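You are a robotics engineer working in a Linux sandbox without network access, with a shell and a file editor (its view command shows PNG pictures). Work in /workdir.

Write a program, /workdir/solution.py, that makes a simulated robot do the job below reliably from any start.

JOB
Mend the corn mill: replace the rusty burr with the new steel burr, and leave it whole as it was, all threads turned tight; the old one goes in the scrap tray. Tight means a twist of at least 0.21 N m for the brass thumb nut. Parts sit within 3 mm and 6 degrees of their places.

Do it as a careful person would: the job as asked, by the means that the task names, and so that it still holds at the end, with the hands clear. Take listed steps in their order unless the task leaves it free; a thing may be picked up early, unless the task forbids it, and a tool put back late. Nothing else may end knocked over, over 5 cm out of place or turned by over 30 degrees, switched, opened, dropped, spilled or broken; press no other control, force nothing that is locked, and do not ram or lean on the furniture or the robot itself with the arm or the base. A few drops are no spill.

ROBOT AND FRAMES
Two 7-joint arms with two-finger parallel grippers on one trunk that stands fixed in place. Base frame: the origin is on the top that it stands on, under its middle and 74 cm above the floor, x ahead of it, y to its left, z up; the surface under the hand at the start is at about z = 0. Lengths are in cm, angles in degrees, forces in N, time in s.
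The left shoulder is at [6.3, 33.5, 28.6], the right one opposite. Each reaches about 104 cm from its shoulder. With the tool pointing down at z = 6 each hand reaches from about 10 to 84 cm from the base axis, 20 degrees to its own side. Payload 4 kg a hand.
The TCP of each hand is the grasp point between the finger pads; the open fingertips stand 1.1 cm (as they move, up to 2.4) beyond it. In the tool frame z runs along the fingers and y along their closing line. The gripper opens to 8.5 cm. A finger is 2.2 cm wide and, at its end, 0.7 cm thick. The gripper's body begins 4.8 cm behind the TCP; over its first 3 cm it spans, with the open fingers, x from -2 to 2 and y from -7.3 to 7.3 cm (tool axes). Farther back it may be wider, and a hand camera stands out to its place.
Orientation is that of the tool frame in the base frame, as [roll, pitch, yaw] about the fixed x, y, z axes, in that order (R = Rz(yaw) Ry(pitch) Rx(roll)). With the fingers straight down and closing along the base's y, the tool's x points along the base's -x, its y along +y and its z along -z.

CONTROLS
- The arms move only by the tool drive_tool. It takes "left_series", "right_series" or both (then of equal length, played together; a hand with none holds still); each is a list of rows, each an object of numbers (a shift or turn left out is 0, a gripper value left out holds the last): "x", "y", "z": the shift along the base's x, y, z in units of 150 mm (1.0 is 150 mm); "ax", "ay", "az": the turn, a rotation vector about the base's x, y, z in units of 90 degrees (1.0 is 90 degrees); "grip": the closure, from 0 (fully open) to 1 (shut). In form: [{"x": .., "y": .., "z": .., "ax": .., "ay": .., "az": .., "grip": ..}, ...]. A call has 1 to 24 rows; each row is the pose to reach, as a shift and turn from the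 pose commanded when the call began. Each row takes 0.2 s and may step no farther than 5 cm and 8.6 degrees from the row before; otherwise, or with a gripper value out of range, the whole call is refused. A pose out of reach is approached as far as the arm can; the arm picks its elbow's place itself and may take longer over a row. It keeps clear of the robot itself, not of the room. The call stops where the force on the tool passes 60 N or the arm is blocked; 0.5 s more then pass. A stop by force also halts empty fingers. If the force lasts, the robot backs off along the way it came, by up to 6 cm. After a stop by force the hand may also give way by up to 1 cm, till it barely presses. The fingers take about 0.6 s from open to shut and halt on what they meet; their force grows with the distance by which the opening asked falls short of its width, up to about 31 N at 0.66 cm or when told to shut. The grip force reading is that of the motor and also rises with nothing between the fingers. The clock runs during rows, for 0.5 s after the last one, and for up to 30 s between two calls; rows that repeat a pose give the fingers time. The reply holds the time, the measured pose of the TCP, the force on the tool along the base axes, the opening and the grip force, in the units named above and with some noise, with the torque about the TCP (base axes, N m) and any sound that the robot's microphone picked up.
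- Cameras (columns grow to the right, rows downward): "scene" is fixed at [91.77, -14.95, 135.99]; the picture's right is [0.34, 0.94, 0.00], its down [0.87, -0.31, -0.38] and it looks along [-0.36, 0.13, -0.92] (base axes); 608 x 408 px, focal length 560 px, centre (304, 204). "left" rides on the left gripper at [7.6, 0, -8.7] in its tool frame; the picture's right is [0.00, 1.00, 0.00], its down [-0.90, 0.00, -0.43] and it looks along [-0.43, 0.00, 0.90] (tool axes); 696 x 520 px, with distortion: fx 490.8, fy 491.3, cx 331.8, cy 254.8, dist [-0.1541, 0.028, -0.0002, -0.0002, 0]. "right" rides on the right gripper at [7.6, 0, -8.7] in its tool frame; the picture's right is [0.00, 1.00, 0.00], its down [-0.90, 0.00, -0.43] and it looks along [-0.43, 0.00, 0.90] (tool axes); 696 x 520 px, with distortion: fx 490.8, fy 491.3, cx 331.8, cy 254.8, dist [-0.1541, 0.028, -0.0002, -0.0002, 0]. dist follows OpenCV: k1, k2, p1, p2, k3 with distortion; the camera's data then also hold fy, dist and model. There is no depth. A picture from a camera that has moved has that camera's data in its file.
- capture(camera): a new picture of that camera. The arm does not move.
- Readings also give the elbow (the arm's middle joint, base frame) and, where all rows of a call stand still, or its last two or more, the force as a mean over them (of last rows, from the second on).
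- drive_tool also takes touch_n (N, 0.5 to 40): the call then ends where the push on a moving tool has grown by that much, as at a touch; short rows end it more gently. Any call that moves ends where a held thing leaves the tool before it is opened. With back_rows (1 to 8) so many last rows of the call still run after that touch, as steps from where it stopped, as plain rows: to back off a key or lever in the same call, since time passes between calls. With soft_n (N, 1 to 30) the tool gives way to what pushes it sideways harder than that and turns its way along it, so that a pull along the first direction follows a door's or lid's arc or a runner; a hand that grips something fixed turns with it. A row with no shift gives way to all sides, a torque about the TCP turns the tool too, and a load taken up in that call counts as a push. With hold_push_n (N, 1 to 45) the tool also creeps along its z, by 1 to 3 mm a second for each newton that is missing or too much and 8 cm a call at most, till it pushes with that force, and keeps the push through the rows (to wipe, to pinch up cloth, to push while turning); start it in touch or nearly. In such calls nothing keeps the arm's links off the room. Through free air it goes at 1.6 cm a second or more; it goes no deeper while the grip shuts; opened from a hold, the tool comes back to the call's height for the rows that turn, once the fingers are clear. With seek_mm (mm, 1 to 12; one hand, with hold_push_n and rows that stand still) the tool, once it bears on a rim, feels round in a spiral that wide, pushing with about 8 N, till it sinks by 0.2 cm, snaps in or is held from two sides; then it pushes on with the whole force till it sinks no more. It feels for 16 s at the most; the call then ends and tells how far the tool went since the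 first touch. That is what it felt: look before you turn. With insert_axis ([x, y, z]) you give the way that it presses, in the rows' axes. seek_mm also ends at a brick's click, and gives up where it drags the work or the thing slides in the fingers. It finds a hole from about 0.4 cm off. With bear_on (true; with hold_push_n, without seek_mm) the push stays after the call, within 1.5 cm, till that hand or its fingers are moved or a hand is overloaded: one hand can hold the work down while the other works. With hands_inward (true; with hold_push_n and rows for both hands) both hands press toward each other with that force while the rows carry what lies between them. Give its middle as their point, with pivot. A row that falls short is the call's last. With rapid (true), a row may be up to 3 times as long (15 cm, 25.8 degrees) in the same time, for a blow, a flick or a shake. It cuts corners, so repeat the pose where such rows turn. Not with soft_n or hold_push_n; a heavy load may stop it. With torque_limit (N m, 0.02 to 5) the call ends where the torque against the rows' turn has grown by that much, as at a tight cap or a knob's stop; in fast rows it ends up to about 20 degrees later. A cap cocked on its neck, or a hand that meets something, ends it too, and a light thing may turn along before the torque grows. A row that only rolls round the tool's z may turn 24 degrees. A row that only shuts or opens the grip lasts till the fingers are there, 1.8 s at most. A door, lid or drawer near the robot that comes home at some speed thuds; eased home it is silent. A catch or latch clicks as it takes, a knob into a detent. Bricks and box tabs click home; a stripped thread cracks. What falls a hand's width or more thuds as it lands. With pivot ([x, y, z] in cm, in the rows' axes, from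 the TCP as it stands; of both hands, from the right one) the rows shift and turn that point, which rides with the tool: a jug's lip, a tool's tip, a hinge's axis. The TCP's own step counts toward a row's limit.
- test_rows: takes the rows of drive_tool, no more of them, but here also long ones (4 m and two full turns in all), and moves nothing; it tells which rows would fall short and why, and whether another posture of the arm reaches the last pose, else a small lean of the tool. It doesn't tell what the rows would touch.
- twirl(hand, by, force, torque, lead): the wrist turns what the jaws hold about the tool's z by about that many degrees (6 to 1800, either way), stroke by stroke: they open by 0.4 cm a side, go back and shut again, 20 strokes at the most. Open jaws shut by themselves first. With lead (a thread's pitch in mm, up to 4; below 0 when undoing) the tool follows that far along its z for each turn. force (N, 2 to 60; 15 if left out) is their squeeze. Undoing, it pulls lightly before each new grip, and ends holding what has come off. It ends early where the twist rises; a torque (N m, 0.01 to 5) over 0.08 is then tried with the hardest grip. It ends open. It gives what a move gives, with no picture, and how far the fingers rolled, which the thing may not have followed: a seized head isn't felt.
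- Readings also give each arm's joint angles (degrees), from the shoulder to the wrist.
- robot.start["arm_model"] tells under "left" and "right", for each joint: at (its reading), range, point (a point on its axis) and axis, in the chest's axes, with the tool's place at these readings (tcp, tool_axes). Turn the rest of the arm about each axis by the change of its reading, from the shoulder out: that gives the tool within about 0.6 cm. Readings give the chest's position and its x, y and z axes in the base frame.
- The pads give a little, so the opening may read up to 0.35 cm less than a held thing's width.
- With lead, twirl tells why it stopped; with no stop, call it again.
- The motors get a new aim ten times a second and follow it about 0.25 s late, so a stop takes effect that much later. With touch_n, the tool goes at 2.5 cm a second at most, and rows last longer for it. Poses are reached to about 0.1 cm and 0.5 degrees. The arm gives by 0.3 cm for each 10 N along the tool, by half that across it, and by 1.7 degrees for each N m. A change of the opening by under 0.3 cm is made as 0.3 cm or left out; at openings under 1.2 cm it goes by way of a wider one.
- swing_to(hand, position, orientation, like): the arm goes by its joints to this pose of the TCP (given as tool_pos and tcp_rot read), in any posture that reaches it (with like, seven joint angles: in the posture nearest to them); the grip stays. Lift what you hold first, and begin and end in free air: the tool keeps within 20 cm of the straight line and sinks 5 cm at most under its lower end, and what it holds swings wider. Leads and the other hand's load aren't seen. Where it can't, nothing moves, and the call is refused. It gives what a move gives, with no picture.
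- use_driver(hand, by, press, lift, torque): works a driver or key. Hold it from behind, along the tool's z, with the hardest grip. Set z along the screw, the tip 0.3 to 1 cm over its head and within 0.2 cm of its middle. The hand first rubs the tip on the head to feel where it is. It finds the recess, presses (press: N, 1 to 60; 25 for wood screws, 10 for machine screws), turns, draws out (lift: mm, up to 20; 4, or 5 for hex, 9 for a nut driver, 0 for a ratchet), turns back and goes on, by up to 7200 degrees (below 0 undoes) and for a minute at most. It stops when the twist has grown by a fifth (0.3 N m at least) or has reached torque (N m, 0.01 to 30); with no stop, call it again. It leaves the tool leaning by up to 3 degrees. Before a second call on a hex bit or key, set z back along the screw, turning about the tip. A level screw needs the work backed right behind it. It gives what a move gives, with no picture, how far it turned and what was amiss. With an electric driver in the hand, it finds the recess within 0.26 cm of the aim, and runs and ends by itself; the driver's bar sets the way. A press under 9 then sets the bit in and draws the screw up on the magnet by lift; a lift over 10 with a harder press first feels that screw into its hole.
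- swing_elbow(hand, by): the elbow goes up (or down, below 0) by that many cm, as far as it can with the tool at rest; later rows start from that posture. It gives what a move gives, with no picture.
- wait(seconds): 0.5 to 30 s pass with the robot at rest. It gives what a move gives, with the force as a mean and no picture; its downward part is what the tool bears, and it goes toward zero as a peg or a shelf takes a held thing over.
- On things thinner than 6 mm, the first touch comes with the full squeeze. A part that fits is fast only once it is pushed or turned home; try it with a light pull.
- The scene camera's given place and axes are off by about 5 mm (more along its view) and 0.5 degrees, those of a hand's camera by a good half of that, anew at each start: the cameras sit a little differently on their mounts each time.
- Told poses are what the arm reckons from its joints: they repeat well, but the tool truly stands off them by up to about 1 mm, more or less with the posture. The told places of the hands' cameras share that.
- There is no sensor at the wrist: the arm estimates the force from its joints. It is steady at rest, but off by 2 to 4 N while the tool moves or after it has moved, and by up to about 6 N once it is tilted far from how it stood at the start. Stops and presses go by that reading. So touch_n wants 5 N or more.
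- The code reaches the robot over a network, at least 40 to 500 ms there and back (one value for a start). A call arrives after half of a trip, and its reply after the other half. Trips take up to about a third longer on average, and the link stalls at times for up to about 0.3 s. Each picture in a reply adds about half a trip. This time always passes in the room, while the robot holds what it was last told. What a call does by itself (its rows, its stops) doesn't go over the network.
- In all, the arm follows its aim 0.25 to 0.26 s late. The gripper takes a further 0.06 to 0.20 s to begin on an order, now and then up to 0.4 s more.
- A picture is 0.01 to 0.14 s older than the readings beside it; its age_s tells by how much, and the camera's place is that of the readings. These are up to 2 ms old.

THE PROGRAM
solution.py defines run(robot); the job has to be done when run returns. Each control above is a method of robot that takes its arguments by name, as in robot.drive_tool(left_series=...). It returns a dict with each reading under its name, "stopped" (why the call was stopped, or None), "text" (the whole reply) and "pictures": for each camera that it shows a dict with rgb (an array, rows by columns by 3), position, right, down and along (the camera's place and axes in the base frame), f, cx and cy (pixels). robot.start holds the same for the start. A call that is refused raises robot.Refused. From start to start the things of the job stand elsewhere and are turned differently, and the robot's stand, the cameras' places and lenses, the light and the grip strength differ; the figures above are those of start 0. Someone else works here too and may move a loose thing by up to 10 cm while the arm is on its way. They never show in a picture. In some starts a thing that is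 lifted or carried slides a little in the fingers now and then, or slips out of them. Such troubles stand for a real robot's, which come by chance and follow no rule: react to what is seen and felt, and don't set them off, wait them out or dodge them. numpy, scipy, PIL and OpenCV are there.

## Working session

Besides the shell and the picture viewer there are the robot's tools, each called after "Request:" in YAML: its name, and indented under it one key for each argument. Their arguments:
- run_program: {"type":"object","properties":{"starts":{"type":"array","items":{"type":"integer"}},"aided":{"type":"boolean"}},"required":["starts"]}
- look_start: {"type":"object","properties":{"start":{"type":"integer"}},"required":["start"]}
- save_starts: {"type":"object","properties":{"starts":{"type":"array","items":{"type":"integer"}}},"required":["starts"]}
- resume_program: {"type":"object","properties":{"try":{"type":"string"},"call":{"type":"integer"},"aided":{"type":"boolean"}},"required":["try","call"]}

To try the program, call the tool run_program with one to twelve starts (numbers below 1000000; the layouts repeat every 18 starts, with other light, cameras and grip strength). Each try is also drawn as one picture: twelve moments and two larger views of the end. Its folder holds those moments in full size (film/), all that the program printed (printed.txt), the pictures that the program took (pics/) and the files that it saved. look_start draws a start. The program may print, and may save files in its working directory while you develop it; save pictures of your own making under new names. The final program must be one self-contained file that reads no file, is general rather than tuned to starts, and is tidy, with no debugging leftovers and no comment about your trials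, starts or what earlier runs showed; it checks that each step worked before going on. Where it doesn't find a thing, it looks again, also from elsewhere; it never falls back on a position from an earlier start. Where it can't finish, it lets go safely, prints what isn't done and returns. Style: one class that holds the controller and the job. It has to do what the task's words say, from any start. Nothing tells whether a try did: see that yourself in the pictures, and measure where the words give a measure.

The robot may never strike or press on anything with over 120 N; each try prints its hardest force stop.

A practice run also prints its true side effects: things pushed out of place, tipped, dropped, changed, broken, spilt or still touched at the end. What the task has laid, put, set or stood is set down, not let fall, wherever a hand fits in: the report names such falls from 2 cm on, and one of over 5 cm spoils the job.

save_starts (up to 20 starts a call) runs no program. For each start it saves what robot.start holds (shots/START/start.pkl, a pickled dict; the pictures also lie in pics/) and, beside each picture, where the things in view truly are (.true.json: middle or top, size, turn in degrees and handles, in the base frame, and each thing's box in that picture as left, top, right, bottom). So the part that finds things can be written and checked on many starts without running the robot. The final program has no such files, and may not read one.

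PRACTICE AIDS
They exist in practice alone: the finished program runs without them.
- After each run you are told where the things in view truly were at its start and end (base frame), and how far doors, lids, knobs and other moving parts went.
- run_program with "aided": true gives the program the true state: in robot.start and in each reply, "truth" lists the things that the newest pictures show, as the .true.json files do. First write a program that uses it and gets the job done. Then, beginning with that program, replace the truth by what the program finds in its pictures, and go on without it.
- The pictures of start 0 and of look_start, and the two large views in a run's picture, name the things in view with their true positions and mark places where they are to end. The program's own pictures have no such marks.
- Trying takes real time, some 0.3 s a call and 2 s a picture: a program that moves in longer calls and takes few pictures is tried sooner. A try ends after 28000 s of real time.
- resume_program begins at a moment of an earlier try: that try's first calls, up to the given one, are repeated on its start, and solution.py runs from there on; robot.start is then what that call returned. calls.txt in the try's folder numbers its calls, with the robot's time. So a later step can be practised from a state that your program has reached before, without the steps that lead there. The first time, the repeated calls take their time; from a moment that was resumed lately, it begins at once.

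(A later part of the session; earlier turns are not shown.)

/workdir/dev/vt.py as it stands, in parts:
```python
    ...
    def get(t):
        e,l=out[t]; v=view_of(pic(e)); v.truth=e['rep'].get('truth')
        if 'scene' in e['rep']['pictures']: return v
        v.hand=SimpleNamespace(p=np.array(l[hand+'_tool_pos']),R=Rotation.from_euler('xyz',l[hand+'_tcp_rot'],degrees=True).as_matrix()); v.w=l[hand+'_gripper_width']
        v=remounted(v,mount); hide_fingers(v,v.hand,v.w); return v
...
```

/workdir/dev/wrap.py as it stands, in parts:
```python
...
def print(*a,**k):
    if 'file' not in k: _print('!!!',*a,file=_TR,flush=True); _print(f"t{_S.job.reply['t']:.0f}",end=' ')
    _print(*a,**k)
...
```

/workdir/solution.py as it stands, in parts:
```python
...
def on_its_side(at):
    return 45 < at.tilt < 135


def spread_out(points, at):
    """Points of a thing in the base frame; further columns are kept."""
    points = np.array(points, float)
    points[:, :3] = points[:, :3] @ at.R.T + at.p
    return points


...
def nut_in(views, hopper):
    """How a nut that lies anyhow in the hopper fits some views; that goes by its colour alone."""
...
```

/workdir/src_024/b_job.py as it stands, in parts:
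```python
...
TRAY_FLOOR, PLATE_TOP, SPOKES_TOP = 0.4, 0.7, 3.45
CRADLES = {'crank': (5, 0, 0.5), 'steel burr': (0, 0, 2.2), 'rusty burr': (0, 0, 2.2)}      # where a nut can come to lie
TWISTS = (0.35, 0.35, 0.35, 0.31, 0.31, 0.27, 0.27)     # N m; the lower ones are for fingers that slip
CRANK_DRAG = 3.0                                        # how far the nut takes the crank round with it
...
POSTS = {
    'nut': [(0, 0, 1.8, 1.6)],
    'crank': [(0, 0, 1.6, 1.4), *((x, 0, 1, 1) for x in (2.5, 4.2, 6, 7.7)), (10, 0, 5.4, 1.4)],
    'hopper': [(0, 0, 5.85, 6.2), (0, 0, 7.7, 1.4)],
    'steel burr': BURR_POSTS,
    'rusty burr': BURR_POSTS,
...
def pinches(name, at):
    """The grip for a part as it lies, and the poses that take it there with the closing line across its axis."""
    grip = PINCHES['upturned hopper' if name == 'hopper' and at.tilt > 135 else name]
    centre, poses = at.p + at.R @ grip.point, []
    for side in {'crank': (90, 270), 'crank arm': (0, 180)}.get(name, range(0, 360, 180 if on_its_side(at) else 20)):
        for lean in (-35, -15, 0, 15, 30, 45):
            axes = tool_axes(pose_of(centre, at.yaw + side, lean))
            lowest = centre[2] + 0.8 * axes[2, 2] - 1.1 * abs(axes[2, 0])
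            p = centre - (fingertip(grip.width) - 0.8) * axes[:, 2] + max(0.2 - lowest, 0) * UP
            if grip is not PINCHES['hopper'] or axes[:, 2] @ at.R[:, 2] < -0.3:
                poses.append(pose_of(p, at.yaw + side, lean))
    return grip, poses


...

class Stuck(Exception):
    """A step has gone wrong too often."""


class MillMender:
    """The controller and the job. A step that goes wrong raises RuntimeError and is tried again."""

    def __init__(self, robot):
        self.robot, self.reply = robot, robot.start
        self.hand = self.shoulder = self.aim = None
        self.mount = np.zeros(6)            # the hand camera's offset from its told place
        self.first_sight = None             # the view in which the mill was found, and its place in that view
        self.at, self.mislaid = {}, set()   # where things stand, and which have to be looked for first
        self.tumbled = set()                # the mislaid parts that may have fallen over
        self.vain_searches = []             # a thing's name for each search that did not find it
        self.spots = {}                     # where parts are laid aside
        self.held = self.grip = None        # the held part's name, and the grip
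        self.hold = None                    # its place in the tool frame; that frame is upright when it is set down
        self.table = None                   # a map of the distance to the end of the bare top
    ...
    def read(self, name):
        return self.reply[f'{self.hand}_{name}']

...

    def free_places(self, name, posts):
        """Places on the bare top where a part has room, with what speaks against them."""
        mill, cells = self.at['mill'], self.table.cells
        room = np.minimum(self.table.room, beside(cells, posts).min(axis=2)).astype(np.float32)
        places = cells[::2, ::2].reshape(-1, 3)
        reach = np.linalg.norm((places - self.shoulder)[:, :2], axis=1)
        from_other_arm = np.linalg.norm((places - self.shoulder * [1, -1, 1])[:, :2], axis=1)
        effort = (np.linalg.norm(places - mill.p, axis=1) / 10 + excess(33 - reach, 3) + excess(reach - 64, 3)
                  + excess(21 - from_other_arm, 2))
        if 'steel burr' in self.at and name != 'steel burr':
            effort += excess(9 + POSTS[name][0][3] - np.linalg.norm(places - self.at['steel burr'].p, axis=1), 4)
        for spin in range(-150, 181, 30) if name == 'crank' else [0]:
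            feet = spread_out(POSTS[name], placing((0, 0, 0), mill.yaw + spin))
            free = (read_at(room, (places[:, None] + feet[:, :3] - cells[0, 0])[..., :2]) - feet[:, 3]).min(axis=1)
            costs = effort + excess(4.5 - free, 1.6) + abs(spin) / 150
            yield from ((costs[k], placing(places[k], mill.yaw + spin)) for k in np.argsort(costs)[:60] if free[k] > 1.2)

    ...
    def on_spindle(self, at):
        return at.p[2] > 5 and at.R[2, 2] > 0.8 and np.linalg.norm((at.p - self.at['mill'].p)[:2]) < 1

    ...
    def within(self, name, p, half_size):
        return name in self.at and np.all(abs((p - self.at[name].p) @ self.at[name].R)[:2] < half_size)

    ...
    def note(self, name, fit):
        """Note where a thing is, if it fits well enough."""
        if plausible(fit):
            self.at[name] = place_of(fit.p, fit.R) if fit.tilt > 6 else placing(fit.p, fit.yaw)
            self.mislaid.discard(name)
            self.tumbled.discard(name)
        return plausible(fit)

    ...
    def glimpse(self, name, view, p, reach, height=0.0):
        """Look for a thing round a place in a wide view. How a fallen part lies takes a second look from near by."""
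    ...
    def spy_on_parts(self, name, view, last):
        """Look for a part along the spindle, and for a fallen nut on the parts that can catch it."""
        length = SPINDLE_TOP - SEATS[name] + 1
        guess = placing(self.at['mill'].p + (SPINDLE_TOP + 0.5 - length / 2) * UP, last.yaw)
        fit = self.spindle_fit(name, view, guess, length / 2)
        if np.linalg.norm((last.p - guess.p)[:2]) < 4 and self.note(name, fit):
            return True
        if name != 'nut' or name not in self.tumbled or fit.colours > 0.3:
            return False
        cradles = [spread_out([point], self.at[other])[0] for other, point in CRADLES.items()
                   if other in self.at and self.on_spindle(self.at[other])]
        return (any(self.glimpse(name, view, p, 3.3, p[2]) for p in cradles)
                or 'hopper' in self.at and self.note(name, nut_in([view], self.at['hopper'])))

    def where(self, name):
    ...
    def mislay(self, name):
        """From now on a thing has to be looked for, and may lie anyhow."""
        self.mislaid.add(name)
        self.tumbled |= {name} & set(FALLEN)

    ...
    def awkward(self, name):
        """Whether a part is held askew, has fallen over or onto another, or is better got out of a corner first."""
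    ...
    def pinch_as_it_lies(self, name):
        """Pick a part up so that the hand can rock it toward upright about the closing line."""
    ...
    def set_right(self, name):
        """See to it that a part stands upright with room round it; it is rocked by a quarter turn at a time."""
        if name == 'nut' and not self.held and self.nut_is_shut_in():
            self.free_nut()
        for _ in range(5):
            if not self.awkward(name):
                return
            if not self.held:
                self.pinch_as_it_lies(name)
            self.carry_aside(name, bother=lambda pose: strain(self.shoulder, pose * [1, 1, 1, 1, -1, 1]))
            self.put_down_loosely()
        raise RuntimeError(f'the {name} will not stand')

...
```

```bash
cd /workdir && sed -n 740,1040p src/b_job.py; cat dev/wrap.py; cat dev/x_nut.py
```

```text
    def lower(self, floor):
        """Let the held part down till it is borne; tells whether that was at the height expected."""
        for _ in range(3):
            before = self.held_at().p[2]
            borne = not self.move(raised(self.aim, floor - 0.4 - before), step=0.6, touch_n=7)
            self.gauge()
            if self.held_at().p[2] < floor + (0.45 if borne else 0.15):
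                return True
            if self.held_at().p[2] > before - 0.2:
                break
        return False

    def let_go(self, p):
        """Open on a part that stands at a place, draw back and see that it has stayed."""
        name, self.held = self.held, None
        self.at[name] = placing(p, self.held_at().yaw)
        self.jaws(self.grip.opening)
        self.move(raised(self.aim, 7))
        return self.confirm(name, 1.5)

    def set_down(self, p, yaw):
        self.gauge()
        self.move(self.holding(p + 3 * UP, yaw))
        if not self.lower(p[2]):
            return False
        self.let_go(p)
        return True

    def ease_on(self, seat, yaw):
        """Slide the held part down the spindle, feeling for the bore and then for the flats where it sticks."""
        if self.lower(seat):
            return True
        self.call('drive_tool', **self.series([self.aim] * 3), hold_push_n=10, seek_mm=2.5, insert_axis=[0, 0, -1])
        self.aim = self.measured()
        if self.lower(seat):
            return True
        for spin in (7, -7, 14, -14, 21, -21) if self.held in ('steel burr', 'crank') else ():
            p = self.held_at().p + 0.3 * UP
            self.move(raised(self.aim, 0.3), self.holding(p, yaw + spin))
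            if self.lower(seat):
                return True
        return False

    # ------------------------------------------------------------ the job

    def outlooks(self):
        """Views of the top, each with the place and the reach to search: the scene camera's first, then the hands'."""
        ahead = placing((45, 0, 0))
        yield view_of(self.robot.start['pictures']['scene']), ahead, 55
        for hand in SIDES:
            self.use(hand)
        yield self.look_at_scene(), ahead, 55
        for hand, side in SIDES.items():
            self.use(hand)
            for azimuth in (-20, 25, 65):
                p = self.shoulder * [1, 1, 0] + 48 * unit(-side * azimuth)
                self.swing_over(p)
                yield self.look(), placing(p), 35

    def find_mill(self):
        """Find the mill and the leaflet, and choose the arm that reaches the one without passing over the other."""
        for further_look, (view, guess, reach) in enumerate(self.outlooks()):
            if self.sight('mill', view, guess, reach):
                self.first_sight = view, self.at['mill'].p
            if 'mill' in self.at and (self.sight('leaflet', view, self.at['mill'], 45) or further_look):
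                break
        else:
            raise RuntimeError('the mill is nowhere to be seen')
        mill = self.at['mill']

        def hindrance(hand):
            arm = np.linspace([6.3, 33.5 * SIDES[hand], 0], mill.p, 20)
            blocked = 'leaflet' in self.at and beside(arm, spread_out(POSTS['leaflet'], self.at['leaflet'])).min() < 3
            return abs(np.linalg.norm(arm[0] - mill.p) - 50) + 20 * blocked

        self.use(min(SIDES, key=hindrance))

    def measure_mill(self):
        """Measure the mill from several sides, which also tells how the hand's camera really sits, and take stock."""
        self.mount, rough = np.zeros(6), self.at['mill']
        self.regroup()
        views = [self.look()]
        if not self.sight('mill', views[0], rough, 5):
            raise RuntimeError('the hand does not see the mill')
        mill = self.at['mill']
        over = pose_of(mill.p + 27 * UP, self.outward(mill.p))
        self.move(over)
        low = raised(over, SEATS['nut'] + GRIPS['nut'].height - 27)
        spans = [next((a for a in way * np.array([150, 125, 100, 75]) if self.reachable([low, raised(low, 0, a)])), way * 50)
                 for way in (-1, 1)]
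        self.stroke = over[3] + np.array(spans)
        for height, spin in ((0, spans[1] * 2 / 3), (0, 0), (-3, spans[0] / 2), (-3, spans[0])):
            self.move(raised(over, height, spin))
            views.append(self.look())
        fit = survey(views, SHAPES['mill'], mill)
        if not plausible(fit):
            raise RuntimeError('the views of the mill do not agree')
        self.mount, self.at['mill'] = fit.x[6:], placing(fit.p * [1, 1, 0], fit.yaw)
        mill, views = self.at['mill'], [remounted(view, self.mount) for view in views]
        first_view, first_place = self.first_sight
        first_view = remounted(first_view, np.pad((mill.p - first_place) @ first_view.R, (0, 3)))
        for name in ('nut', 'crank', 'hopper', 'rusty burr'):
            self.at[name] = self.seat_of(name)
        for name in ('tray', 'steel burr', 'leaflet'):
            if not self.sight(name, views[0], mill, 45):
                self.sight(name, first_view, mill, 45)
        self.map_table(views)

    def make_room(self):
        """Choose where the parts are laid aside, with more looks at the top if too little of it is known."""
        mill = self.at['mill']
        for name in ('tray', 'steel burr'):
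            self.where(name)
        for side in (180, 60, 0, 120):
            self.spots = {}
            if all(self.works(self.spot_for, name) for name in ('hopper', 'crank', 'nut')):
                return
            self.map_table([self.look_down_on(mill.p + 20 * unit(mill.yaw + side))])
        raise RuntimeError('the top is too full')

    def reach_for_nut(self, azimuth):
        grip = GRIPS['nut']
        self.reach_for('nut', grip, [grasp_of(grip, self.where('nut'), azimuth)])

    def turn_nut(self, start, end, **feel):
        """One stroke of the wrist that follows the thread; the fingers first go back to its start."""
        level = pose_of([*self.at['mill'].p[:2], self.aim[2]], self.aim[3])
        if abs(self.aim[3] - start) > 5:
            self.jaws(3.9)
        if np.any(level != self.aim):
            self.move(level)
        if abs(self.aim[3] - start) > 5:
            self.move(raised(level, 0, start - level[3]), spin=23.5)
        self.pinch('nut')
        return self.move(raised(self.aim, LEAD * (end - start) / 360, end - start), spin=20, **feel)

    def undo_nut(self):
        """Turn the nut up its thread till a light pull lifts it off."""
        if self.held or not self.on_spindle(self.where('nut')):
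            return
        grip = GRIPS['nut']
        self.reach_for_nut(self.stroke[0])
        while self.aim[2] - grip.height < THREAD_START + 0.7:
            self.turn_nut(*self.stroke)
            level = self.aim
            if level[2] - grip.height > THREAD_START + 0.08:
                if self.move(raised(level, 0.7), step=0.25, touch_n=7):
                    self.hold_as(placing(self.aim[:3] - grip.height * UP))
                    self.held = 'nut'
                    del self.at['nut']
                    return
                self.move(level)
        raise RuntimeError('the nut does not come off')

    def lay_aside(self, name):
        self.set_right(name)
        if not self.held and self.at_its_spot(name):
            return
        self.take(name)
        spot = self.spot_for(name)
        if not self.set_down(spot.p, self.carry_aside(name)):
            self.table.room[np.linalg.norm(self.table.cells - spot.p, axis=2) < 5 + POSTS[name][0][3]] = 0
            raise RuntimeError(f'something lies where the {name} was to go')

    def scrap(self):
        """Lay the rusty burr in the middle of the tray."""
        name = 'rusty burr'
        self.where('tray')
        if not self.held and self.floor_under(self.where(name).p) == TRAY_FLOOR:
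            return
        self.take(name)
        yaw = self.carry(self.at['tray'].p + TRAY_FLOOR * UP, range(0, 360, 10), 8)
        self.move(self.holding(self.confirm('tray', 2).p + 3.9 * UP, yaw))
        if not self.set_down(self.confirm('tray', 2).p + TRAY_FLOOR * UP, yaw):
            raise RuntimeError('the burr did not reach the floor of the tray')
        if self.floor_under(self.at[name].p) != TRAY_FLOOR:
            raise RuntimeError('the burr is not in the tray')

    def seated(self, name, seat):
        at = self.where(name)
        askew = abs(wrap(at.yaw - self.at['mill'].yaw)) if name == 'crank' else 0
        return self.on_spindle(at) and at.p[2] < seat + 0.35 and askew < 5

    def install(self, name):
        """Put a part on the spindle, turned as it was; the nut comes to rest on the start of its thread."""
        mill, period = self.at['mill'], SHAPES[name].period
        seat = THREAD_START if name == 'nut' else SEATS[name]
        if not self.held and self.seated(name, seat):
            return
        if self.held and abs(self.holding(mill.p, 0)[4]) < self.grip.lean / 2:
            self.lay_aside(name)
        self.take(name)
        yaw = self.carry(mill.p + seat * UP, mill.yaw + np.arange(0, 360, period or 15), SPINDLE_TOP + 1.5 - seat)
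        for height in (0.9, 0.5):
            self.gauge()
            self.move(self.holding(mill.p + (SPINDLE_TOP + height) * UP, yaw), step=1.0)
        if not self.ease_on(seat, yaw):
            raise RuntimeError(f'the {name} does not go down the spindle')
        if name == 'crank':
            self.move(self.holding(self.held_at().p, mill.yaw + CRANK_DRAG))
        self.let_go(mill.p + seat * UP)
        self.spots.pop(name, None)
        if not self.seated(name, seat):
            raise RuntimeError(f'the {name} does not sit on its seat')

    def run_nut_down(self):
        """Turn the nut on in long strokes, stopping well short of its seat."""
        span = self.stroke[1] - self.stroke[0]
        self.set_right('nut')
        for name in ('hopper', 'crank') if not self.held else ():       # in case they came off to free the nut
            self.attempt(self.install, name)
        self.install('nut')
        self.reach_for_nut(self.stroke[1])
        while self.run_down + span < 360 * (THREAD_START - SEATS['nut'] - 0.05) / LEAD:
            self.run_down += span
            if not self.turn_nut(*self.stroke[::-1], torque_limit=0.45):
                break
        self.at['nut'] = placing(self.aim[:3] - GRIPS['nut'].height * UP)
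        self.jaws(GRIPS['nut'].opening)
        self.move(raised(self.aim, 7))

    def tighten_nut(self):
        """Twirl the nut till it bears the twist twice over."""
        self.reach_for_nut(self.stroke @ [0.3, 0.7])
        tight = 0
        for twist in TWISTS:
            reply = self.call('twirl', hand=self.hand, by=540, force=20, torque=twist, lead=10 * LEAD)
            self.take_bearings()
            tight = tight + 1 if 'torque asked' in (reply['stopped'] or '') else 0
            if tight == 2:
                break
        self.move(raised(self.aim, 7))
        if tight < 2 or self.confirm('nut', 1).p[2] > SEATS['nut']:
            raise RuntimeError('the nut is not tight on its seat')

    def inspect(self):
        """See that the old burr is still in the tray and the mill whole, and end with the hand high up."""
        self.mislaid.add('tray')
        self.where('tray')
        self.confirm('rusty burr', 11)
        self.scrap()
        mill = self.at['mill']
        if not plausible(refine([self.look_down_on(mill.p + 4 * UP)], SHAPES['mill'], mill, [0.2, 0.2, 0.1, 0, 0, 2])):
            raise RuntimeError('the mill does not look whole')

    def recover(self):
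        """Get the hand, with the part that it holds, clear of the work."""
        if self.held:
            self.spots.pop(self.held, None)
            self.lift()
        elif self.hand and self.aim[2] < 26:
            if self.read('grasp_force') > 5:
                self.jaws(self.read('gripper_width') + 1)
            self.move(raised(self.aim, 7))

    def give_up(self):
        """Set down what is held, and draw back."""
        for _ in range(4):
            if self.held:
                self.works(self.lay_aside, self.held)
                self.works(self.recover)

    def works(self, step, *arguments, **options):
        try:
            step(*arguments, **options)
        except (RuntimeError, self.robot.Refused) as trouble:
            print(f'Trouble: {trouble}')
            return False
        return True

    def attempt(self, *step):
        for _ in range(8):
            if self.works(*step):
                return
            self.works(self.recover)
        raise Stuck

    def run(self):
        steps = [('find the mill', self.find_mill), ('measure the mill', self.measure_mill),
                 ('find room for the parts', self.make_room), ('undo the nut', self.undo_nut),
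                 *((f'take the {name} off', self.lay_aside, name) for name in ('nut', 'crank', 'hopper')),
                 ('put the rusty burr in the tray', self.scrap),
                 *((f'fit the {name}', self.install, name) for name in ('steel burr', 'hopper', 'crank')),
                 ('screw the nut on', self.run_nut_down), ('tighten the nut', self.tighten_nut),
                 ('check the work', self.inspect)]
        for index, (_, *step) in enumerate(steps):
            try:
                self.attempt(*step)
            except Stuck:
                self.give_up()
                print('Not done: ' + ', '.join(title for title, *_ in steps[index:]) + '.')
                return
        print('The mill is mended.')


def run(robot):
    MillMender(robot).run()


# ======== development only: log of calls, pictures and fits ========
import pickle as _pk, time as _tm, sys as _sys
_N={'nut':'brass thumb nut','crank':'mill crank','hopper':'mill hopper','rusty burr':'rusty burr','steel burr':'steel burr','tray':'scrap','leaflet':'leaflet','mill':'mill hopper'}
def _true(truth,name):
    T={t['name']:t for t in truth or []}
    if _N[name] not in T: return None
    t=T[_N[name]]; yaw=t['yaw']
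    if name=='tray': return placing(np.array(t['top'])*[1,1,0],yaw)
    c=np.array(t['centre'],float)
    if name=='leaflet': return placing(c*[1,1,0]-9.65*unit(yaw+90),yaw)
    if name=='mill': return placing(c*[1,1,0],yaw)
    if name=='crank':
        s=np.radians(t['tilt']); c=c-(4.9*np.cos(s)+2.7*np.sin(s))*unit(yaw)-[0,0,2.7*np.cos(s)-4.9*np.sin(s)]
    else: c[2]-={'nut':0.9,'hopper':3.85}.get(name,1.1)
    a=placing(c,yaw); a.tilt=t['tilt']; return a
_TR=open('trace.txt','w'); _S=SimpleNamespace(job=None,truth=None)
def _say(*a): print(*a,file=_TR,flush=True)
def _stack():
    f=_sys._getframe(2); o=[]; name=''
    while f:
        if f.f_locals.get('self') is _S.job and f.f_code.co_name not in('call','attempt','works','run','<genexpr>','<listcomp>','look'):
            o.append(f.f_code.co_name); name=name or (f.f_locals.get('name') if f.f_code.co_name not in('use',) else '') or ''
        f=f.f_back
    return '.'.join(o[::-1])+(':'+name.replace(' ','_') if name else '')
def _r(v,n=2): return ' '.join(f'{x:.{n}f}' for x in v)
class _Log:
    def __init__(self, robot):
        self._r=robot; self.Refused,self.start,self._n,self._f=robot.Refused,robot.start,0,open('log.pkl','wb')
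        self._rec('start',{},robot.start,'start')
    def _rec(self,name,k,rep,tag):
        pics={c:dict(p,rgb=cv2.imencode('.png',np.ascontiguousarray(p['rgb']),[cv2.IMWRITE_PNG_COMPRESSION,1])[1].tobytes()) for c,p in rep.get('pictures',{}).items()}
        if pics: _S.truth=rep.get('truth')
        _pk.dump(dict(n=self._n,name=name,args=k,tag=tag,cpu=_tm.process_time(),wall=_tm.time(),rep=dict(rep,pictures=pics),mount=None if _S.job is None else _S.job.mount),self._f); self._f.flush()
    def __getattr__(self,name):
        def f(**k):
            tag=_stack()
            try: rep=getattr(self._r,name)(**k)
            except self.Refused as e:
                _say(self._n,tag,name,'REFUSED',e); raise
            if name!='test_rows': self._n+=1
            self._rec(name,k,rep,tag); h=_S.job.hand or 'right'
            if name=='test_rows':
                if 'every row' not in rep['text']: _say('    test',tag,rep['text'][:200])
            elif 't' in rep:
                e=rep[h+'_tcp_rot']; extra=[x for x in rep['text'][rep['text'].find('chest axes'):].split('\n')[1:] if not x.startswith('stopped')]
                _say(f"{self._n} t{rep['t']:.0f} {tag} {'' if name=='drive_tool' else name} [{_r(rep[h+'_tool_pos'])} | {e[2]:.0f} {-e[1]:.1f} {wrap(e[0]-180):.1f}] F{_r(rep[h+'_force'],0)} Mz{rep[h+'_moment'][2]} w{rep[h+'_gripper_width']} J{_r(rep[h+'_joint angles'],0)} e{rep[h+'_elbow'][2]:.0f} {(rep['stopped'] or '')[:110]} {extra or ''}")
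            else: _say(self._n,'PIC',tag)
            return rep
        return f
_plausible=plausible
_MID={'nut':(0,0,0.9),'crank':(4.9,0,2.7),'hopper':(0,0,3.85),'steel burr':(0,0,1.1),'rusty burr':(0,0,1.1)}
def plausible(fit):
    L=_sys._getframe(1).f_locals; name=L.get('name') if _sys._getframe(1).f_code.co_name in('note','glimpse','confirm') else _S.job.held or 'mill'
    if not getattr(fit,'said',0):
        fit.said=1; t=_true(_S.truth,name); per=SHAPES[name].period; e=fit.p-t.p if t else 0
        if t and name in _MID and max(t.tilt,fit.tilt)>15: e=fit.p+fit.R@_MID[name]-[x['centre'] for x in _S.truth if x['name']==_N[name]][0]
        _say(f"      fit {name} [{_r(fit.p)}] yaw {fit.yaw:.1f} tilt {fit.tilt:.1f} e{fit.edges:.2f} c{fit.colours:.2f}"+('' if _plausible(fit) else ' NO')+(f" ERR {_r(e)} yaw {wrap(fit.yaw-t.yaw,per) if per else 0:.1f} true tilt {t.tilt}" if t else '')+(' mount '+_r(fit.x[6:]) if hasattr(fit,'x') and fit.x[6:].any() else ''))
    return _plausible(fit)
_print=print
def print(*a,**k):
    if 'file' not in k: _print('!!!',*a,file=_TR,flush=True); _print(f"t{_S.job.reply['t']:.0f}",end=' ')
    _print(*a,**k)
_choose=MillMender.spot_for
def _choose2(self,name):
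    new=name not in self.spots; at=_choose(self,name)
    if new: _say('   SPOT',name,_r(at.p,0),round(at.yaw))
    return at
MillMender.spot_for=_choose2
def _after(job): pass
def run(robot):
    _S.job=J=MillMender(_Log(robot)); J.run(); _after(J); print(f'cpu {_tm.process_time():.0f}')

# ---- experiment: drop the nut over the hopper on purpose, on its way off and on its way on
import os as _os
_NUM=int(_os.getcwd().rsplit('start',1)[-1]) if 'start' in _os.getcwd() else 0
_S.drop=False; _rng=np.random.default_rng(_NUM)
_carry=MillMender.carry
def _carry2(self,p,yaws,height,bother=None):
    if _S.drop and self.held=='nut':
        _S.drop=False; q=self.at['mill'].p+_rng.uniform(0.6,5)*unit(_rng.uniform(0,360))
        _carry(self,q+17*UP,range(0,360,15),_rng.uniform(2,4)); _say('   DROP nut',_r(q))
        name=self.held; self.held=None; self.jaws(4); self.held=name; self.lose_hold(); self.jaws(0); raise RuntimeError('dropped nut')
    return _carry(self,p,yaws,height,bother)
MillMender.carry=_carry2
def run(robot):
    _S.job=J=MillMender(_Log(robot))
    for step in (J.find_mill,J.measure_mill,J.make_room,J.undo_nut): J.attempt(step)
    for k,step in enumerate([(J.lay_aside,'nut'),(J.run_nut_down,)]):
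        _S.drop=True; t=J.reply['t']
        try: J.attempt(*step); ok=True
        except Stuck: ok=False
        T=[x for x in _S.truth or [] if x['name']==_N['nut']]
        print('RESULT',k,ok,'not dropped' if _S.drop else '',f"{J.reply['t']-t:.0f}s",[(x['centre'],x['tilt']) for x in T])
        if not ok: J.give_up(); break
    else: J.attempt(J.tighten_nut)
    print('end')
```

```bash
cd /workdir && ls runs | tail -30 | tr '\n' ' ' && echo && grep -n "DROP\|!!!\|SPOT\|fit nut" runs/024_start118/trace.txt | sed -n 1,50p | cut -c1-170
```

```text
020_start84 020_start85 020_start86 020_start87 021_start100 021_start103 021_start88 021_start89 021_start90 021_start91 021_start92 021_start93 021_start94 021_start95 021_start96 021_start97 022_start88 023_start88 024_start101 024_start102 024_start104 024_start105 024_start106 024_start107 024_start108 024_start109 024_start110 024_start118 024_start98 024_start99 
21:   SPOT hopper -2 -16 0 90
22:   SPOT crank 28 -4 0 90
23:   SPOT nut 28 -26 0 90
26:      fit nut [17.04 -16.85 15.60] yaw 90.2 tilt 0.0 e0.70 c1.00 ERR 0.04 0.15 0.00 yaw 0.0 true tilt 0
29:      fit nut [17.04 -16.85 15.60] yaw 90.2 tilt 0.0 e0.73 c1.00 ERR 0.04 0.15 0.00 yaw 0.0 true tilt 0
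64:   DROP nut 21.38 -18.65 0.00
67:!!! Trouble: dropped nut
72:      fit nut [18.74 -17.37 16.30] yaw 180.0 tilt 180.0 e0.24 c0.43 NO ERR 0.64 1.63 5.50 yaw 0.0 true tilt 90
73:      fit nut [18.77 -19.49 9.90] yaw -232.4 tilt 90.0 e0.44 c0.93 ERR 0.12 0.22 0.00 yaw 0.0 true tilt 90
76:      fit nut [18.66 -19.55 9.90] yaw -232.3 tilt 90.0 e0.61 c0.93 ERR 0.01 0.16 0.00 yaw 0.0 true tilt 90
77:   SPOT hopper -2 -16 0 90
78:   SPOT crank 28 -4 0 90
79:   SPOT nut 28 -26 0 90
128:      fit nut [-0.16 -15.12 3.50] yaw 0.0 tilt 0.0 e0.50 c0.08 NO ERR -18.26 3.78 -5.50 yaw 0.0 true tilt 90
131:      fit nut [17.04 -16.85 16.21] yaw 127.7 tilt 0.0 e0.25 c0.18 NO ERR -1.07 2.06 7.21 yaw 0.0 true tilt 90
132:      fit nut [18.61 -19.48 9.90] yaw -239.8 tilt 90.0 e0.49 c0.86 ERR 0.06 0.20 0.00 yaw 0.0 true tilt 90
135:      fit nut [18.58 -19.47 9.90] yaw -240.3 tilt 90.0 e0.60 c1.00 ERR 0.03 0.21 0.00 yaw 0.0 true tilt 90
138:      fit nut [18.57 -19.58 9.90] yaw -238.0 tilt 90.0 e0.71 c0.94 ERR -0.01 0.08 0.00 yaw 0.0 true tilt 90
141:      fit nut [18.56 -19.53 9.90] yaw -237.9 tilt 90.0 e0.62 c0.86 ERR -0.01 0.14 0.00 yaw 0.0 true tilt 90
146:   SPOT nut 28 -26 0 90
153:      fit nut [19.84 -16.76 8.40] yaw 0.0 tilt 0.0 e0.26 c0.00 NO ERR -8.26 9.04 7.80 yaw 0.0 true tilt 90
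154:      fit nut [-1.47 -18.13 3.50] yaw 0.0 tilt 0.0 e0.50 c0.01 NO ERR -29.57 7.67 2.90 yaw 0.0 true tilt 90
155:      fit nut [29.01 -25.27 1.50] yaw -151.8 tilt 90.0 e0.43 c1.00 ERR 0.12 0.10 0.00 yaw 0.0 true tilt 90
158:      fit nut [28.99 -25.28 1.50] yaw -151.4 tilt 90.0 e0.47 c1.00 ERR 0.10 0.09 0.00 yaw 0.0 true tilt 90
161:      fit nut [28.97 -25.25 1.50] yaw -150.7 tilt 90.0 e0.68 c0.94 ERR 0.09 0.11 0.00 yaw 0.0 true tilt 90
164:      fit nut [28.98 -25.23 1.50] yaw -148.8 tilt 90.0 e0.69 c0.93 ERR 0.11 0.10 0.00 yaw 0.0 true tilt 90
169:   SPOT nut 28 -26 0 90
176:      fit nut [19.81 -16.74 8.40] yaw 0.0 tilt 0.0 e0.21 c0.00 NO ERR -8.09 9.26 7.80 yaw 0.0 true tilt 90
177:      fit nut [-1.44 -17.89 3.50] yaw 0.0 tilt 0.0 e0.50 c0.04 NO ERR -29.34 8.11 2.90 yaw 0.0 true tilt 90
178:      fit nut [28.73 -25.41 1.50] yaw -150.8 tilt 90.0 e0.43 c1.00 ERR 0.05 0.15 0.00 yaw 0.0 true tilt 90
181:      fit nut [28.75 -25.42 1.50] yaw -151.1 tilt 90.0 e0.51 c1.00 ERR 0.06 0.15 0.00 yaw 0.0 true tilt 90
184:      fit nut [28.75 -25.39 1.50] yaw -150.3 tilt 90.0 e0.73 c0.94 ERR 0.07 0.16 0.00 yaw 0.0 true tilt 90
187:      fit nut [28.74 -25.39 1.50] yaw -149.0 tilt 90.0 e0.67 c0.93 ERR 0.06 0.15 0.00 yaw 0.0 true tilt 90
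192:   SPOT nut 28 -26 0 90
199:      fit nut [19.83 -16.75 8.40] yaw 0.0 tilt 0.0 e0.22 c0.00 NO ERR -8.07 9.15 7.80 yaw 0.0 true tilt 90
200:      fit nut [-1.57 -17.82 3.50] yaw 0.0 tilt 0.0 e0.50 c0.04 NO ERR -29.47 8.08 2.90 yaw 0.0 true tilt 90
201:      fit nut [28.73 -25.28 1.50] yaw -150.0 tilt 90.0 e0.38 c1.00 ERR 0.05 0.17 0.00 yaw 0.0 true tilt 90
204:      fit nut [28.71 -25.28 1.50] yaw -150.0 tilt 90.0 e0.49 c1.00 ERR 0.03 0.17 0.00 yaw 0.0 true tilt 90
207:      fit nut [28.71 -25.24 1.50] yaw -149.2 tilt 90.0 e0.70 c0.94 ERR 0.03 0.20 0.00 yaw 0.0 true tilt 90
210:      fit nut [28.73 -25.22 1.50] yaw -147.4 tilt 90.0 e0.70 c0.93 ERR 0.07 0.20 0.00 yaw 0.0 true tilt 90
215:   SPOT nut 28 -26 0 90
222:      fit nut [19.82 -16.75 8.40] yaw 0.0 tilt 0.0 e0.20 c0.00 NO ERR -8.08 9.15 7.80 yaw 0.0 true tilt 90
223:      fit nut [-1.28 -17.78 3.50] yaw 0.0 tilt 0.0 e0.50 c0.04 NO ERR -29.18 8.12 2.90 yaw 0.0 true tilt 90
224:      fit nut [28.72 -25.32 1.50] yaw -150.7 tilt 90.0 e0.44 c1.00 ERR 0.03 0.14 0.00 yaw 0.0 true tilt 90
227:      fit nut [28.69 -25.28 1.50] yaw -150.6 tilt 90.0 e0.49 c1.00 ERR 0.01 0.17 0.00 yaw 0.0 true tilt 90
230:      fit nut [28.72 -25.26 1.50] yaw -151.1 tilt 90.0 e0.72 c0.94 ERR 0.03 0.20 0.00 yaw 0.0 true tilt 90
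233:      fit nut [28.74 -25.27 1.50] yaw -149.0 tilt 90.0 e0.63 c0.93 ERR 0.06 0.17 0.00 yaw 0.0 true tilt 90
238:   SPOT nut 28 -26 0 90
243:!!! Trouble: the nut will not stand
247:      fit nut [19.82 -16.75 8.40] yaw 0.0 tilt 0.0 e0.24 c0.00 NO ERR -8.08 9.25 7.80 yaw 0.0 true tilt 90
```

```bash
cd /workdir && cat dev/t_pinch.py | head -40; cat dev/dry.py | head -120
```

```text
import sys,numpy as np
G={}; exec(open('/workdir/src/a_vision.py').read()+open('/workdir/src/b_job.py').read(),G); globals().update({k:v for k,v in G.items() if k!='__builtins__'})
class R: start={}
def case(mill,crank,tilt,things):
    J=MillMender(R); J.hand='right'; J.shoulder=np.array([6.3,-33.5,28.6]); J.aim=pose_of((50,-20,30),20)
    J.at['mill']=placing(mill,0)
    for n in ('hopper','rusty burr'): J.at[n]=J.seat_of(n)
    for n,(p,y) in things.items(): J.at[n]=placing(p,y)
    for s in (1,-1):
        at=J.at['crank']=place_of(crank[:3],turn(crank[3]*UP)@turn(s*tilt*AHEAD))
        grip,poses=pinches('crank',at); print('side',s,'knob',(at.p+at.R@grip.point).round(1))
        for p in poses:
            b=spread_out(hand_balls(grip.opening+1),hand_at(p))
            print(p.round(1),{n:round(clearance(b,posts_of(n,a)),1) for n,a in J.at.items() if n!='crank' and clearance(b,posts_of(n,a))<1},round(strain(J.shoulder,p),1))
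case((53,-27,0),(54.86,-17.91,1.24,-26.3),78,{'steel burr':((62.4,-12.4,0),0),'tray':((77.7,-30.2,0),0),'nut':((68.1,-19.9,0),0)})
"""dry run with a fake robot and fake fits, to catch python errors and see the plans"""
import sys,pickle,json,numpy as np,time,os
from scipy.spatial.transform import Rotation
s=int(sys.argv[1]); os.makedirs(f'/tmp/dry{s}',exist_ok=True); os.chdir(f'/tmp/dry{s}'); G={}; exec(compile(open('/workdir/solution.py').read(),'solution.py','exec'),G)
globals().update({k:v for k,v in G.items() if k not in('print','run','__builtins__')})
st0=pickle.load(open(f'/workdir/shots/{s}/start.pkl','rb')); T=[]
for c in ['left','right','scene']: T+=json.load(open(f'/workdir/shots/{s}/pics/000_{c}.true.json'))['things']
W={n:_true(T,n) for n in _N}; M=W['mill']
if W['leaflet'] is None: W['leaflet']=placing([-12,M.p[1],0],90)
for n in('nut','crank','hopper','rusty burr'): W[n]=placing(M.p+SEATS[n]*UP,M.yaw)
W['steel burr'].p[2]=0
class R:
    class Refused(Exception): pass
    def __init__(self):
        self.start=st0; self.st={k:v for k,v in st0.items() if k not in('pictures','truth')}; self.st['pictures']={}; self.held=None; self.turned=0
    def hand(self,h): return SimpleNamespace(p=np.array(self.st[h+'_tool_pos'],float),R=Rotation.from_euler('xyz',self.st[h+'_tcp_rot'],degrees=True).as_matrix())
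    def drive_tool(self,**k):
        self.st['stopped']=None
        for h in('left','right'):
            rows=k.get(h+'_series')
            if not rows: continue
            assert len(rows)<=24; json.dumps(k)
            V=np.array([[r.get(a,0) for a in('x','y','z','ax','ay','az')] for r in [{}]+rows]); d=np.diff(V,axis=0)
            assert np.linalg.norm(d[:,:3],axis=1).max()*15<=5, 'step'
            a=np.linalg.norm(d[:,3:],axis=1).max()*90
            if a>8.6 and (np.abs(d[:,3:5]).max()>1e-4 or a>24): print('turn step',a)
            H=self.hand(h); self.st[h+'_tool_pos']=list(H.p+V[-1,:3]*15)
            self.st[h+'_tcp_rot']=list(Rotation.from_matrix(turn(V[-1,3:]*90)@H.R).as_euler('xyz',degrees=True)); H=self.hand(h)
            if self.held:
                Rr=H.R@self.hold.R; W[self.held]=SimpleNamespace(p=H.p+H.R@self.hold.p,R=Rr,yaw=bearing(Rr[:,0]))
                p=W[self.held].p
                if 'touch_n' in k and V[-1,2]<0:
                    fl=(16.3 if self.held=='nut' else SEATS[self.held]) if np.hypot(*(p-M.p)[:2])<1 else 0.4 if np.hypot(*(p-W['tray'].p)[:2])<3 else 0
                    if p[2]<fl: self.st[h+'_tool_pos'][2]+=fl-p[2]; p[2]=fl; self.st['stopped']='touch'
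            if 'grip' in rows[-1]:
                w=8.53*(1-rows[-1]['grip'])
                if w<0.1:
                    n=min(GRIPS,key=lambda n:np.linalg.norm(W[n].p+GRIPS[n].height*UP-(GRIPS[n].back)*unit(bearing(H.R[:,0]))-H.p)); w=GRIPS[n].width
                    self.held=n; self.hold=SimpleNamespace(p=(W[n].p-H.p)@H.R,R=H.R.T@W[n].R)
                else: self.held=None
                self.st[h+'_gripper_width']=w
            self.st[h+'_joint angles']=[0]*7
        self.st['t']+=0.2*len(rows or k['left_series'])+0.8
        return dict(self.st)
    def swing_to(self,hand,position,orientation,like=None):
        json.dumps([position,orientation,like]); self.st[hand+'_tool_pos']=position; self.st[hand+'_tcp_rot']=orientation; self.st['t']+=8; return dict(self.st)
    def swing_elbow(self,**k): return dict(self.st)
    def capture(self,camera):
        p=dict(st0['pictures'][camera])
        if camera!='scene': p=dict(st0['pictures']['scene'])
        return dict(stopped=None,text='',pictures={camera:p})
    def test_rows(self,**k):
        json.dumps(k); return dict(stopped=None,text='every row',pictures={})
    def twirl(self,**k): json.dumps(k); W['nut'].p[2]=15.6; return dict(self.st,stopped='torque asked')
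def fake(views,thing,guess,*a,**k):
    n=[n for n in SHAPES if SHAPES[n] is thing][0]; w=W[n]; yaw=guess.yaw+wrap(w.yaw-guess.yaw,thing.period) if thing.period else guess.yaw
    return SimpleNamespace(p=w.p.copy(),R=turn((yaw-w.yaw)*UP)@w.R,yaw=yaw,tilt=0,x=np.zeros(12),edges=1,colours=1)
G['search']=G['refine']=fake; G['hide_fingers']=lambda *a:None
G['labels_at']=lambda v,uv:(((uv-M.p)@unit(M.yaw+90)>-15)&(np.linalg.norm(uv-M.p,axis=-1)<36))*1; G['project']=lambda v,p:p
G['run'](R())
```

```bash
cd /workdir && python - <<'EOF'
p='src/b_job.py'; s=open(p).read()
def rep(a,b):
    global s
    assert s.count(a)==1,(s.count(a),a)
    s=s.replace(a,b)
rep("""CRADLES = {'crank': (5, 0, 0.5), 'steel burr': (0, 0, 2.2), 'rusty burr': (0, 0, 2.2)}      # where a nut can come to lie
""","""# The parts on which a nut can come to lie: the middle of that face, and how far it extends from the spindle.
CRADLES = {'crank': ((5, 0, 0.5), (9, 1.5)), 'steel burr': ((0, 0, 2.2), (4, 4)), 'rusty burr': ((0, 0, 2.2), (4, 4))}
""")
rep("""        cradles = [spread_out([point], self.at[other])[0] for other, point in CRADLES.items()
                   if other in self.at and self.on_spindle(self.at[other])]
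        return (any(self.glimpse(name, view, p, 3.3, p[2]) for p in cradles)
                or 'hopper' in self.at and self.note(name, nut_in([view], self.at['hopper'])))
""","""        for other, (middle, extent) in CRADLES.items():
            if other in self.at and self.on_spindle(self.at[other]):
                p = spread_out([middle], self.at[other])[0]
                if self.glimpse(name, view, p, 3.3, p[2]) and self.within(other, self.at[name].p, extent):
                    return True
                self.mislay(name)
        return 'hopper' in self.at and self.note(name, nut_in([view], self.at['hopper']))
""")
rep("""    for side in {'crank': (90, 270), 'crank arm': (0, 180)}.get(name, range(0, 360, 180 if on_its_side(at) else 20)):
""","""    step = (90 if name == 'nut' else 180) if on_its_side(at) else 20
    for side in {'crank': (90, 270), 'crank arm': (0, 180)}.get(name, range(0, 360, step)):
""")
rep('''    """The grip for a part as it lies, and the poses that take it there with the closing line across its axis."""''',
    '''    """The grip for a part as it lies, and the poses that take it there: across its axis, or the nut by its faces."""''')
rep("""        for _ in range(5):
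            if not self.awkward(name):
                return
            if not self.held:
                self.pinch_as_it_lies(name)
""","""        for tries in range(5):
            if not self.awkward(name):
                return
            if tries > 1:
                self.shun(name, self.at[name].p)
            if not self.held:
                self.pinch_as_it_lies(name)
""")
rep("""            self.table.room[np.linalg.norm(self.table.cells - spot.p, axis=2) < 5 + POSTS[name][0][3]] = 0
""","""            self.shun(name, spot.p)
""")
rep("""    def free_places(self, name, posts):
""","""    def shun(self, name, p):
        \"\"\"Strike a place that has proved bad for a part off the map.\"\"\"
        self.table.room[np.linalg.norm(self.table.cells - p, axis=2) < 5 + POSTS[name][0][3]] = 0

    def free_places(self, name, posts):
""")
rep('''class Stuck(Exception):
    """A step has gone wrong too often."""


class MillMender:
    """The controller and the job. A step that goes wrong raises RuntimeError and is tried again."""

''','''class MillMender:
    """The controller and the job. A step that goes wrong raises RuntimeError and is tried again."""

    class Stuck(Exception):
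        """A step has gone wrong too often."""

''')
rep("        raise Stuck\n","        raise self.Stuck\n")
rep("            except Stuck:\n","            except self.Stuck:\n")
open(p,'w').write(s)
EOF
sed -i 's/except Stuck/except MillMender.Stuck/' dev/x_*.py dev/wrap.py
sh dev/build.sh final; python -m pyflakes solution.py 2>&1 | head; awk 'length>125{print FILENAME": "FNR": "length}' src/*.py; awk 'length>120' src/*.py | wc -l
python - <<'EOF'
import re,ast
s=open('/workdir/solution.py').read(); t=ast.parse(s)
names=[n.name for n in ast.walk(t) if isinstance(n,ast.FunctionDef)]+[x.id for n in t.body if isinstance(n,ast.Assign) for tg in n.targets for x in ast.walk(tg) if isinstance(x,ast.Name)]
print([n for n in names if len(re.findall(r'\b'+n+r'\b',s))<2])
for f in ast.walk(t):
    if isinstance(f,ast.FunctionDef):
        used={x.id for x in ast.walk(f) if isinstance(x,ast.Name) and isinstance(x.ctx,ast.Load)}
        st={x.id for x in ast.walk(f) if isinstance(x,ast.Name) and isinstance(x.ctx,ast.Store)}|{a.arg for a in f.args.args}
        u=st-used-{'_','self'}
        if u: print(f.name,u)
EOF
sh dev/build.sh dev; for s in 1 10 2; do timeout 250 python dev/dry.py $s 2>&1 | tail -2; done
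```

```text
python3.13: No module named pyflakes
src/a_vision.py: 215: 126
src/a_vision.py: 216: 127
src/a_vision.py: 218: 130
src/a_vision.py: 318: 128
src/b_job.py: 229: 126
src/b_job.py: 318: 128
src/b_job.py: 584: 128
src/b_job.py: 600: 128
29
['__init__']
t342 The mill is mended.
t342 cpu 6
t317 The mill is mended.
t317 cpu 6
cv2.error: OpenCV(4.12.0) /io/opencv/modules/imgproc/src/convhull.cpp:143: error: (-215:Assertion failed) total >= 0 && (depth == CV_32F || depth == CV_32S) in function 'convexHull'
```

```bash
cd /workdir && timeout 250 python dev/dry.py 2 2>&1 | tail -32 | cut -c1-170; tail -14 /tmp/dry2/trace.txt | cut -c1-190
```

```text
       ~~~~~~~~~~^^^^^^^
  File "solution.py", line 1506, in works
    step(*arguments, **options)
    ~~~~^^^^^^^^^^^^^^^^^^^^^^^
  File "solution.py", line 1433, in install
    self.take(name)
    ~~~~~~~~~^^^^^^
  File "solution.py", line 1220, in take
    self.set_right(name)
    ~~~~~~~~~~~~~~^^^^^^
  File "solution.py", line 1209, in set_right
    if not self.awkward(name):
           ~~~~~~~~~~~~^^^^^^
  File "solution.py", line 1145, in awkward
    at, grip = self.where(name), GRIPS[name]
               ~~~~~~~~~~^^^^^^
  File "solution.py", line 1015, in where
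    if (name in SEATS and self.spy_on_parts(name, view, last) or self.glimpse(name, view, p, 25)
                                                                 ~~~~~~~~~~~~^^^^^^^^^^^^^^^^^^^
  File "solution.py", line 980, in glimpse
    fit = self.fallen_fit(name, view, p, reach, height)
  File "solution.py", line 963, in fallen_fit
    return best_lie(top_only(view, bodies), name, p, reach, self.floor_under)
                    ~~~~~~~~^^^^^^^^^^^^^^
  File "solution.py", line 312, in top_only
    hide(view, points)
    ~~~~^^^^^^^^^^^^^^
  File "solution.py", line 289, in hide
    cv2.fillConvexPoly(view.labels, cv2.convexHull(np.round(project(view, points)).astype(np.int32)), HIDDEN)
                                    ~~~~~~~~~~~~~~^^^^^^^^^^^^^^^^^^^^^^^^^^^^^^^^^^^^^^^^^^^^^^^^^^
cv2.error: OpenCV(4.12.0) /io/opencv/modules/imgproc/src/convhull.cpp:143: error: (-215:Assertion failed) total >= 0 && (depth == CV_32F || depth == CV_32S) in function '

115 t166 install.take.set_right.pinch_as_it_lies.reach_for.move:steel_burr  [40.77 13.11 4.86 | 103 15.0 -0.0] F0 0 -0 Mz0.0 w6.8 J0 0 0 0 0 0 0 e68  
116 PIC install.take.set_right.pinch_as_it_lies.reach_for.confirm:steel_burr
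      fit steel burr [40.70 13.40 0.00] yaw 43.0 tilt 0.0 e1.00 c1.00
117 t167 install.take.set_right.pinch_as_it_lies.reach_for.move:steel_burr  [40.77 13.11 4.36 | 103 15.0 -0.0] F0 0 -0 Mz0.0 w6.8 J0 0 0 0 0 0 0 e68  
118 t169 install.take.set_right.pinch_as_it_lies.reach_for.move:steel_burr  [40.77 13.11 2.36 | 103 15.0 -0.0] F0 0 -0 Mz0.0 w6.8 J0 0 0 0 0 0 0 e68  
119 t170 install.take.set_right.pinch_as_it_lies.pinch.jaws:steel_burr  [40.77 13.11 2.36 | 103 15.0 -0.0] F0 0 -0 Mz0.0 w5.55 J0 0 0 0 0 0 0 e68  
120 t171 install.take.set_right.pinch_as_it_lies.lift.move:steel_burr  [40.77 13.11 5.36 | 103 15.0 -0.0] F0 0 -0 Mz0.0 w5.55 J0 0 0 0 0 0 0 e68  
   SPOT steel burr 46 19 0 45
121 t173 install.take.set_right.carry_aside.carry.travel.move:steel_burr  [46.71 19.09 5.86 | 135 15.0 -0.0] F0 0 -0 Mz0.0 w5.55 J0 0 0 0 0 0 0 e68  
122 t176 install.take.set_right.put_down_loosely.move:steel_burr  [46.71 19.09 2.36 | 135 15.0 -0.0] F0 0 -0 Mz0.0 w5.55 J0 0 0 0 0 0 0 e68 touch 
123 t177 install.take.set_right.put_down_loosely.jaws:steel_burr  [46.71 19.09 2.36 | 135 15.0 -0.0] F0 0 -0 Mz0.0 w6.8 J0 0 0 0 0 0 0 e68  
124 t178 install.take.set_right.put_down_loosely.move:steel_burr  [47.44 18.36 10.22 | 135 15.0 -0.0] F0 0 -0 Mz0.0 w6.8 J0 0 0 0 0 0 0 e68  
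125 t181 install.take.set_right.awkward.where.look_down_on.travel.move:steel_burr  [45.24 9.46 27.25 | 83 20.0 -0.0] F0 0 -0 Mz0.0 w8.5 J0 0 0 0 0 0 0 e68  
126 PIC install.take.set_right.awkward.where.look_down_on:steel_burr
```

```bash
cd /workdir && awk 'length>120{print FILENAME":"FNR":"length": "$0}' src/*.py
```

```text
src/a_vision.py:132:123:                              patches(ring(0.15, 1.8, 3), WOOD, False), patches(ring(2.5, 0.6, 10), BRASS, False)], 1.5, 0),
src/a_vision.py:156:125:                       *(patches(on_leaflet(shifted(ring(0.9, 0, 5), *xy)), PAPER | STEEL | WOOD, False) for xy in DRAWINGS)],
src/a_vision.py:206:125:     return fallen(tilt * LEFT, 2.2 - z, [edges], [patches(ring(r, z, 12), colour) for r in (1.4, 2.25)], 2.8, 60, enough=1.4)
src/a_vision.py:215:126:     'hopper': [fallen(68 * LEFT, 3.55, [*(ring(r, z, 48, side=WALL)[17:32] for r, z in ((3.78, 0), (3.78, 3.0), (5.9, 5.85))),
src/a_vision.py:216:127:                                        ring(5.82, 5.9, 20), ring(0.74, 7.7, 12), outline([(1.3, 6.5), (1.3, 7.7)], -AHEAD, 5)],
src/a_vision.py:218:130:                       + [patches(stripe(-0.8, 0.8, 1, 7, 2), STEEL | IRON), patches(stripe(3, 5, 4, 5.7, 1), STEEL | IRON)], 4.0),
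src/a_vision.py:220:121:                       [patches(ring(r, z, 12), STEEL | IRON) for r, z in ((3.57, 0), (1.03, 2.8), (5.4, 4.8))], 8.0, 0)],
src/a_vision.py:266:121:         focal=np.array([picture['f'], picture.get('fy', picture['f'])]), centre=np.array([picture['cx'], picture['cy']]),
src/a_vision.py:318:128:     return SimpleNamespace(**dict(vars(view), labels=view.labels - (view.labels & BRASS) * (view.labels & (STEEL | PAPER) > 0)))
src/a_vision.py:353:124:     score = agree[..., wanted].sum(axis=(0, 2)) / np.maximum(seen[..., wanted].sum(axis=(0, 2)), thing.share * wanted.sum())
src/b_job.py:26:121:     'leaflet': [(x, y + 1.5, min(26.5, 2 * y + 4), 1.8) for x in np.arange(-20, 21, 2.5) for y in np.arange(0, 17, 2.5)],
src/b_job.py:118:121:     """The change of lean that takes a pinched part to its next lie toward upright, and what speaks against that pose."""
src/b_job.py:139:123:     finger = np.array([(0, y + 0.2, 1.0, 1.1), (0, y + 0.7, -0.6, 1.4), (0, y + 1.6, -2.6, 1.8), (0, y / 2 + 3.4, -5.5, 2),
src/b_job.py:165:122:     pitch = np.arcsin(wrist[2] / reach) - np.arccos(np.clip((reach ** 2 + 31.4 ** 2 - 42.1 ** 2) / (62.8 * reach), -1, 1))
src/b_job.py:229:126:             while count > 1 and abs(poses[count - 1][3] - self.aim[3]) > 110 and np.any(poses[count - 1][4:] != self.aim[4:]):
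src/b_job.py:250:124:         return len(poses) <= 24 and f'{self.hand} hand would fall short' not in self.call('test_rows', **self.series(poses))
src/b_job.py:272:121:         self.call('swing_to', hand=self.hand, position=[float(p[0]), float(p[1]), 46.0], orientation=[180, -25, azimuth],
src/b_job.py:318:128:         return [a for a, b in zip(way[1:-1], way) if np.abs(a - b).max() > 0.05 and np.abs(a - way[-1]).max() > 0.05] + way[-1:]
src/b_job.py:334:121:         """Costs and poses, the easiest and roomiest first, wound either way round; those that don't fit are left out."""
src/b_job.py:341:121:                     cost = strain(self.shoulder, wound) + strain(self.shoulder, raised(wound, 8)) + excess(2 - room, 0.6)
src/b_job.py:364:121:         cells = np.dstack([*np.meshgrid(np.arange(-45, 46), np.arange(-45, 46)), np.zeros((91, 91))]) + self.at['mill'].p
src/b_job.py:390:121:             yield from ((costs[k], placing(places[k], mill.yaw + spin)) for k in np.argsort(costs)[:60] if free[k] > 1.2)
src/b_job.py:429:123:             if self.works(self.travel, [drawn_back(pose, distance) for pose in poses], opening=None if self.held else 8.5):
src/b_job.py:584:128:         if name and ('left the tool' in (self.reply['stopped'] or '') or self.read('gripper_width') < self.grip.thinnest - 0.6):
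src/b_job.py:600:128:                 fit = refine(views, thing, guess, [0.4, 0.15, 0.4, 0, 0, spin / 2], self.aim[3], fit.x[:6] * [1, 1, 1, 0, 0, 1])
src/b_job.py:617:121:         if not self.move(grasp, step=1.0, touch_n=10) and self.aim[2] > grasp[2] + (0.3 if grip is GRIPS[name] else 0.8):
src/b_job.py:629:123:         p = hopper.p + np.clip(np.linalg.norm(out) - 0.7, 1.5, 2.3) * unit(bearing(out)) + (SPOKES_TOP + fingertip(3)) * UP
src/b_job.py:673:123:             self.reach_for(name, *pinches('crank arm' if by_arm else name, lie), bother=lambda pose: rocking(lie, pose)[1])
src/b_job.py:839:125:         spans = [next((a for a in way * np.array([150, 125, 100, 75]) if self.reachable([low, raised(low, 0, a)])), way * 50)
```

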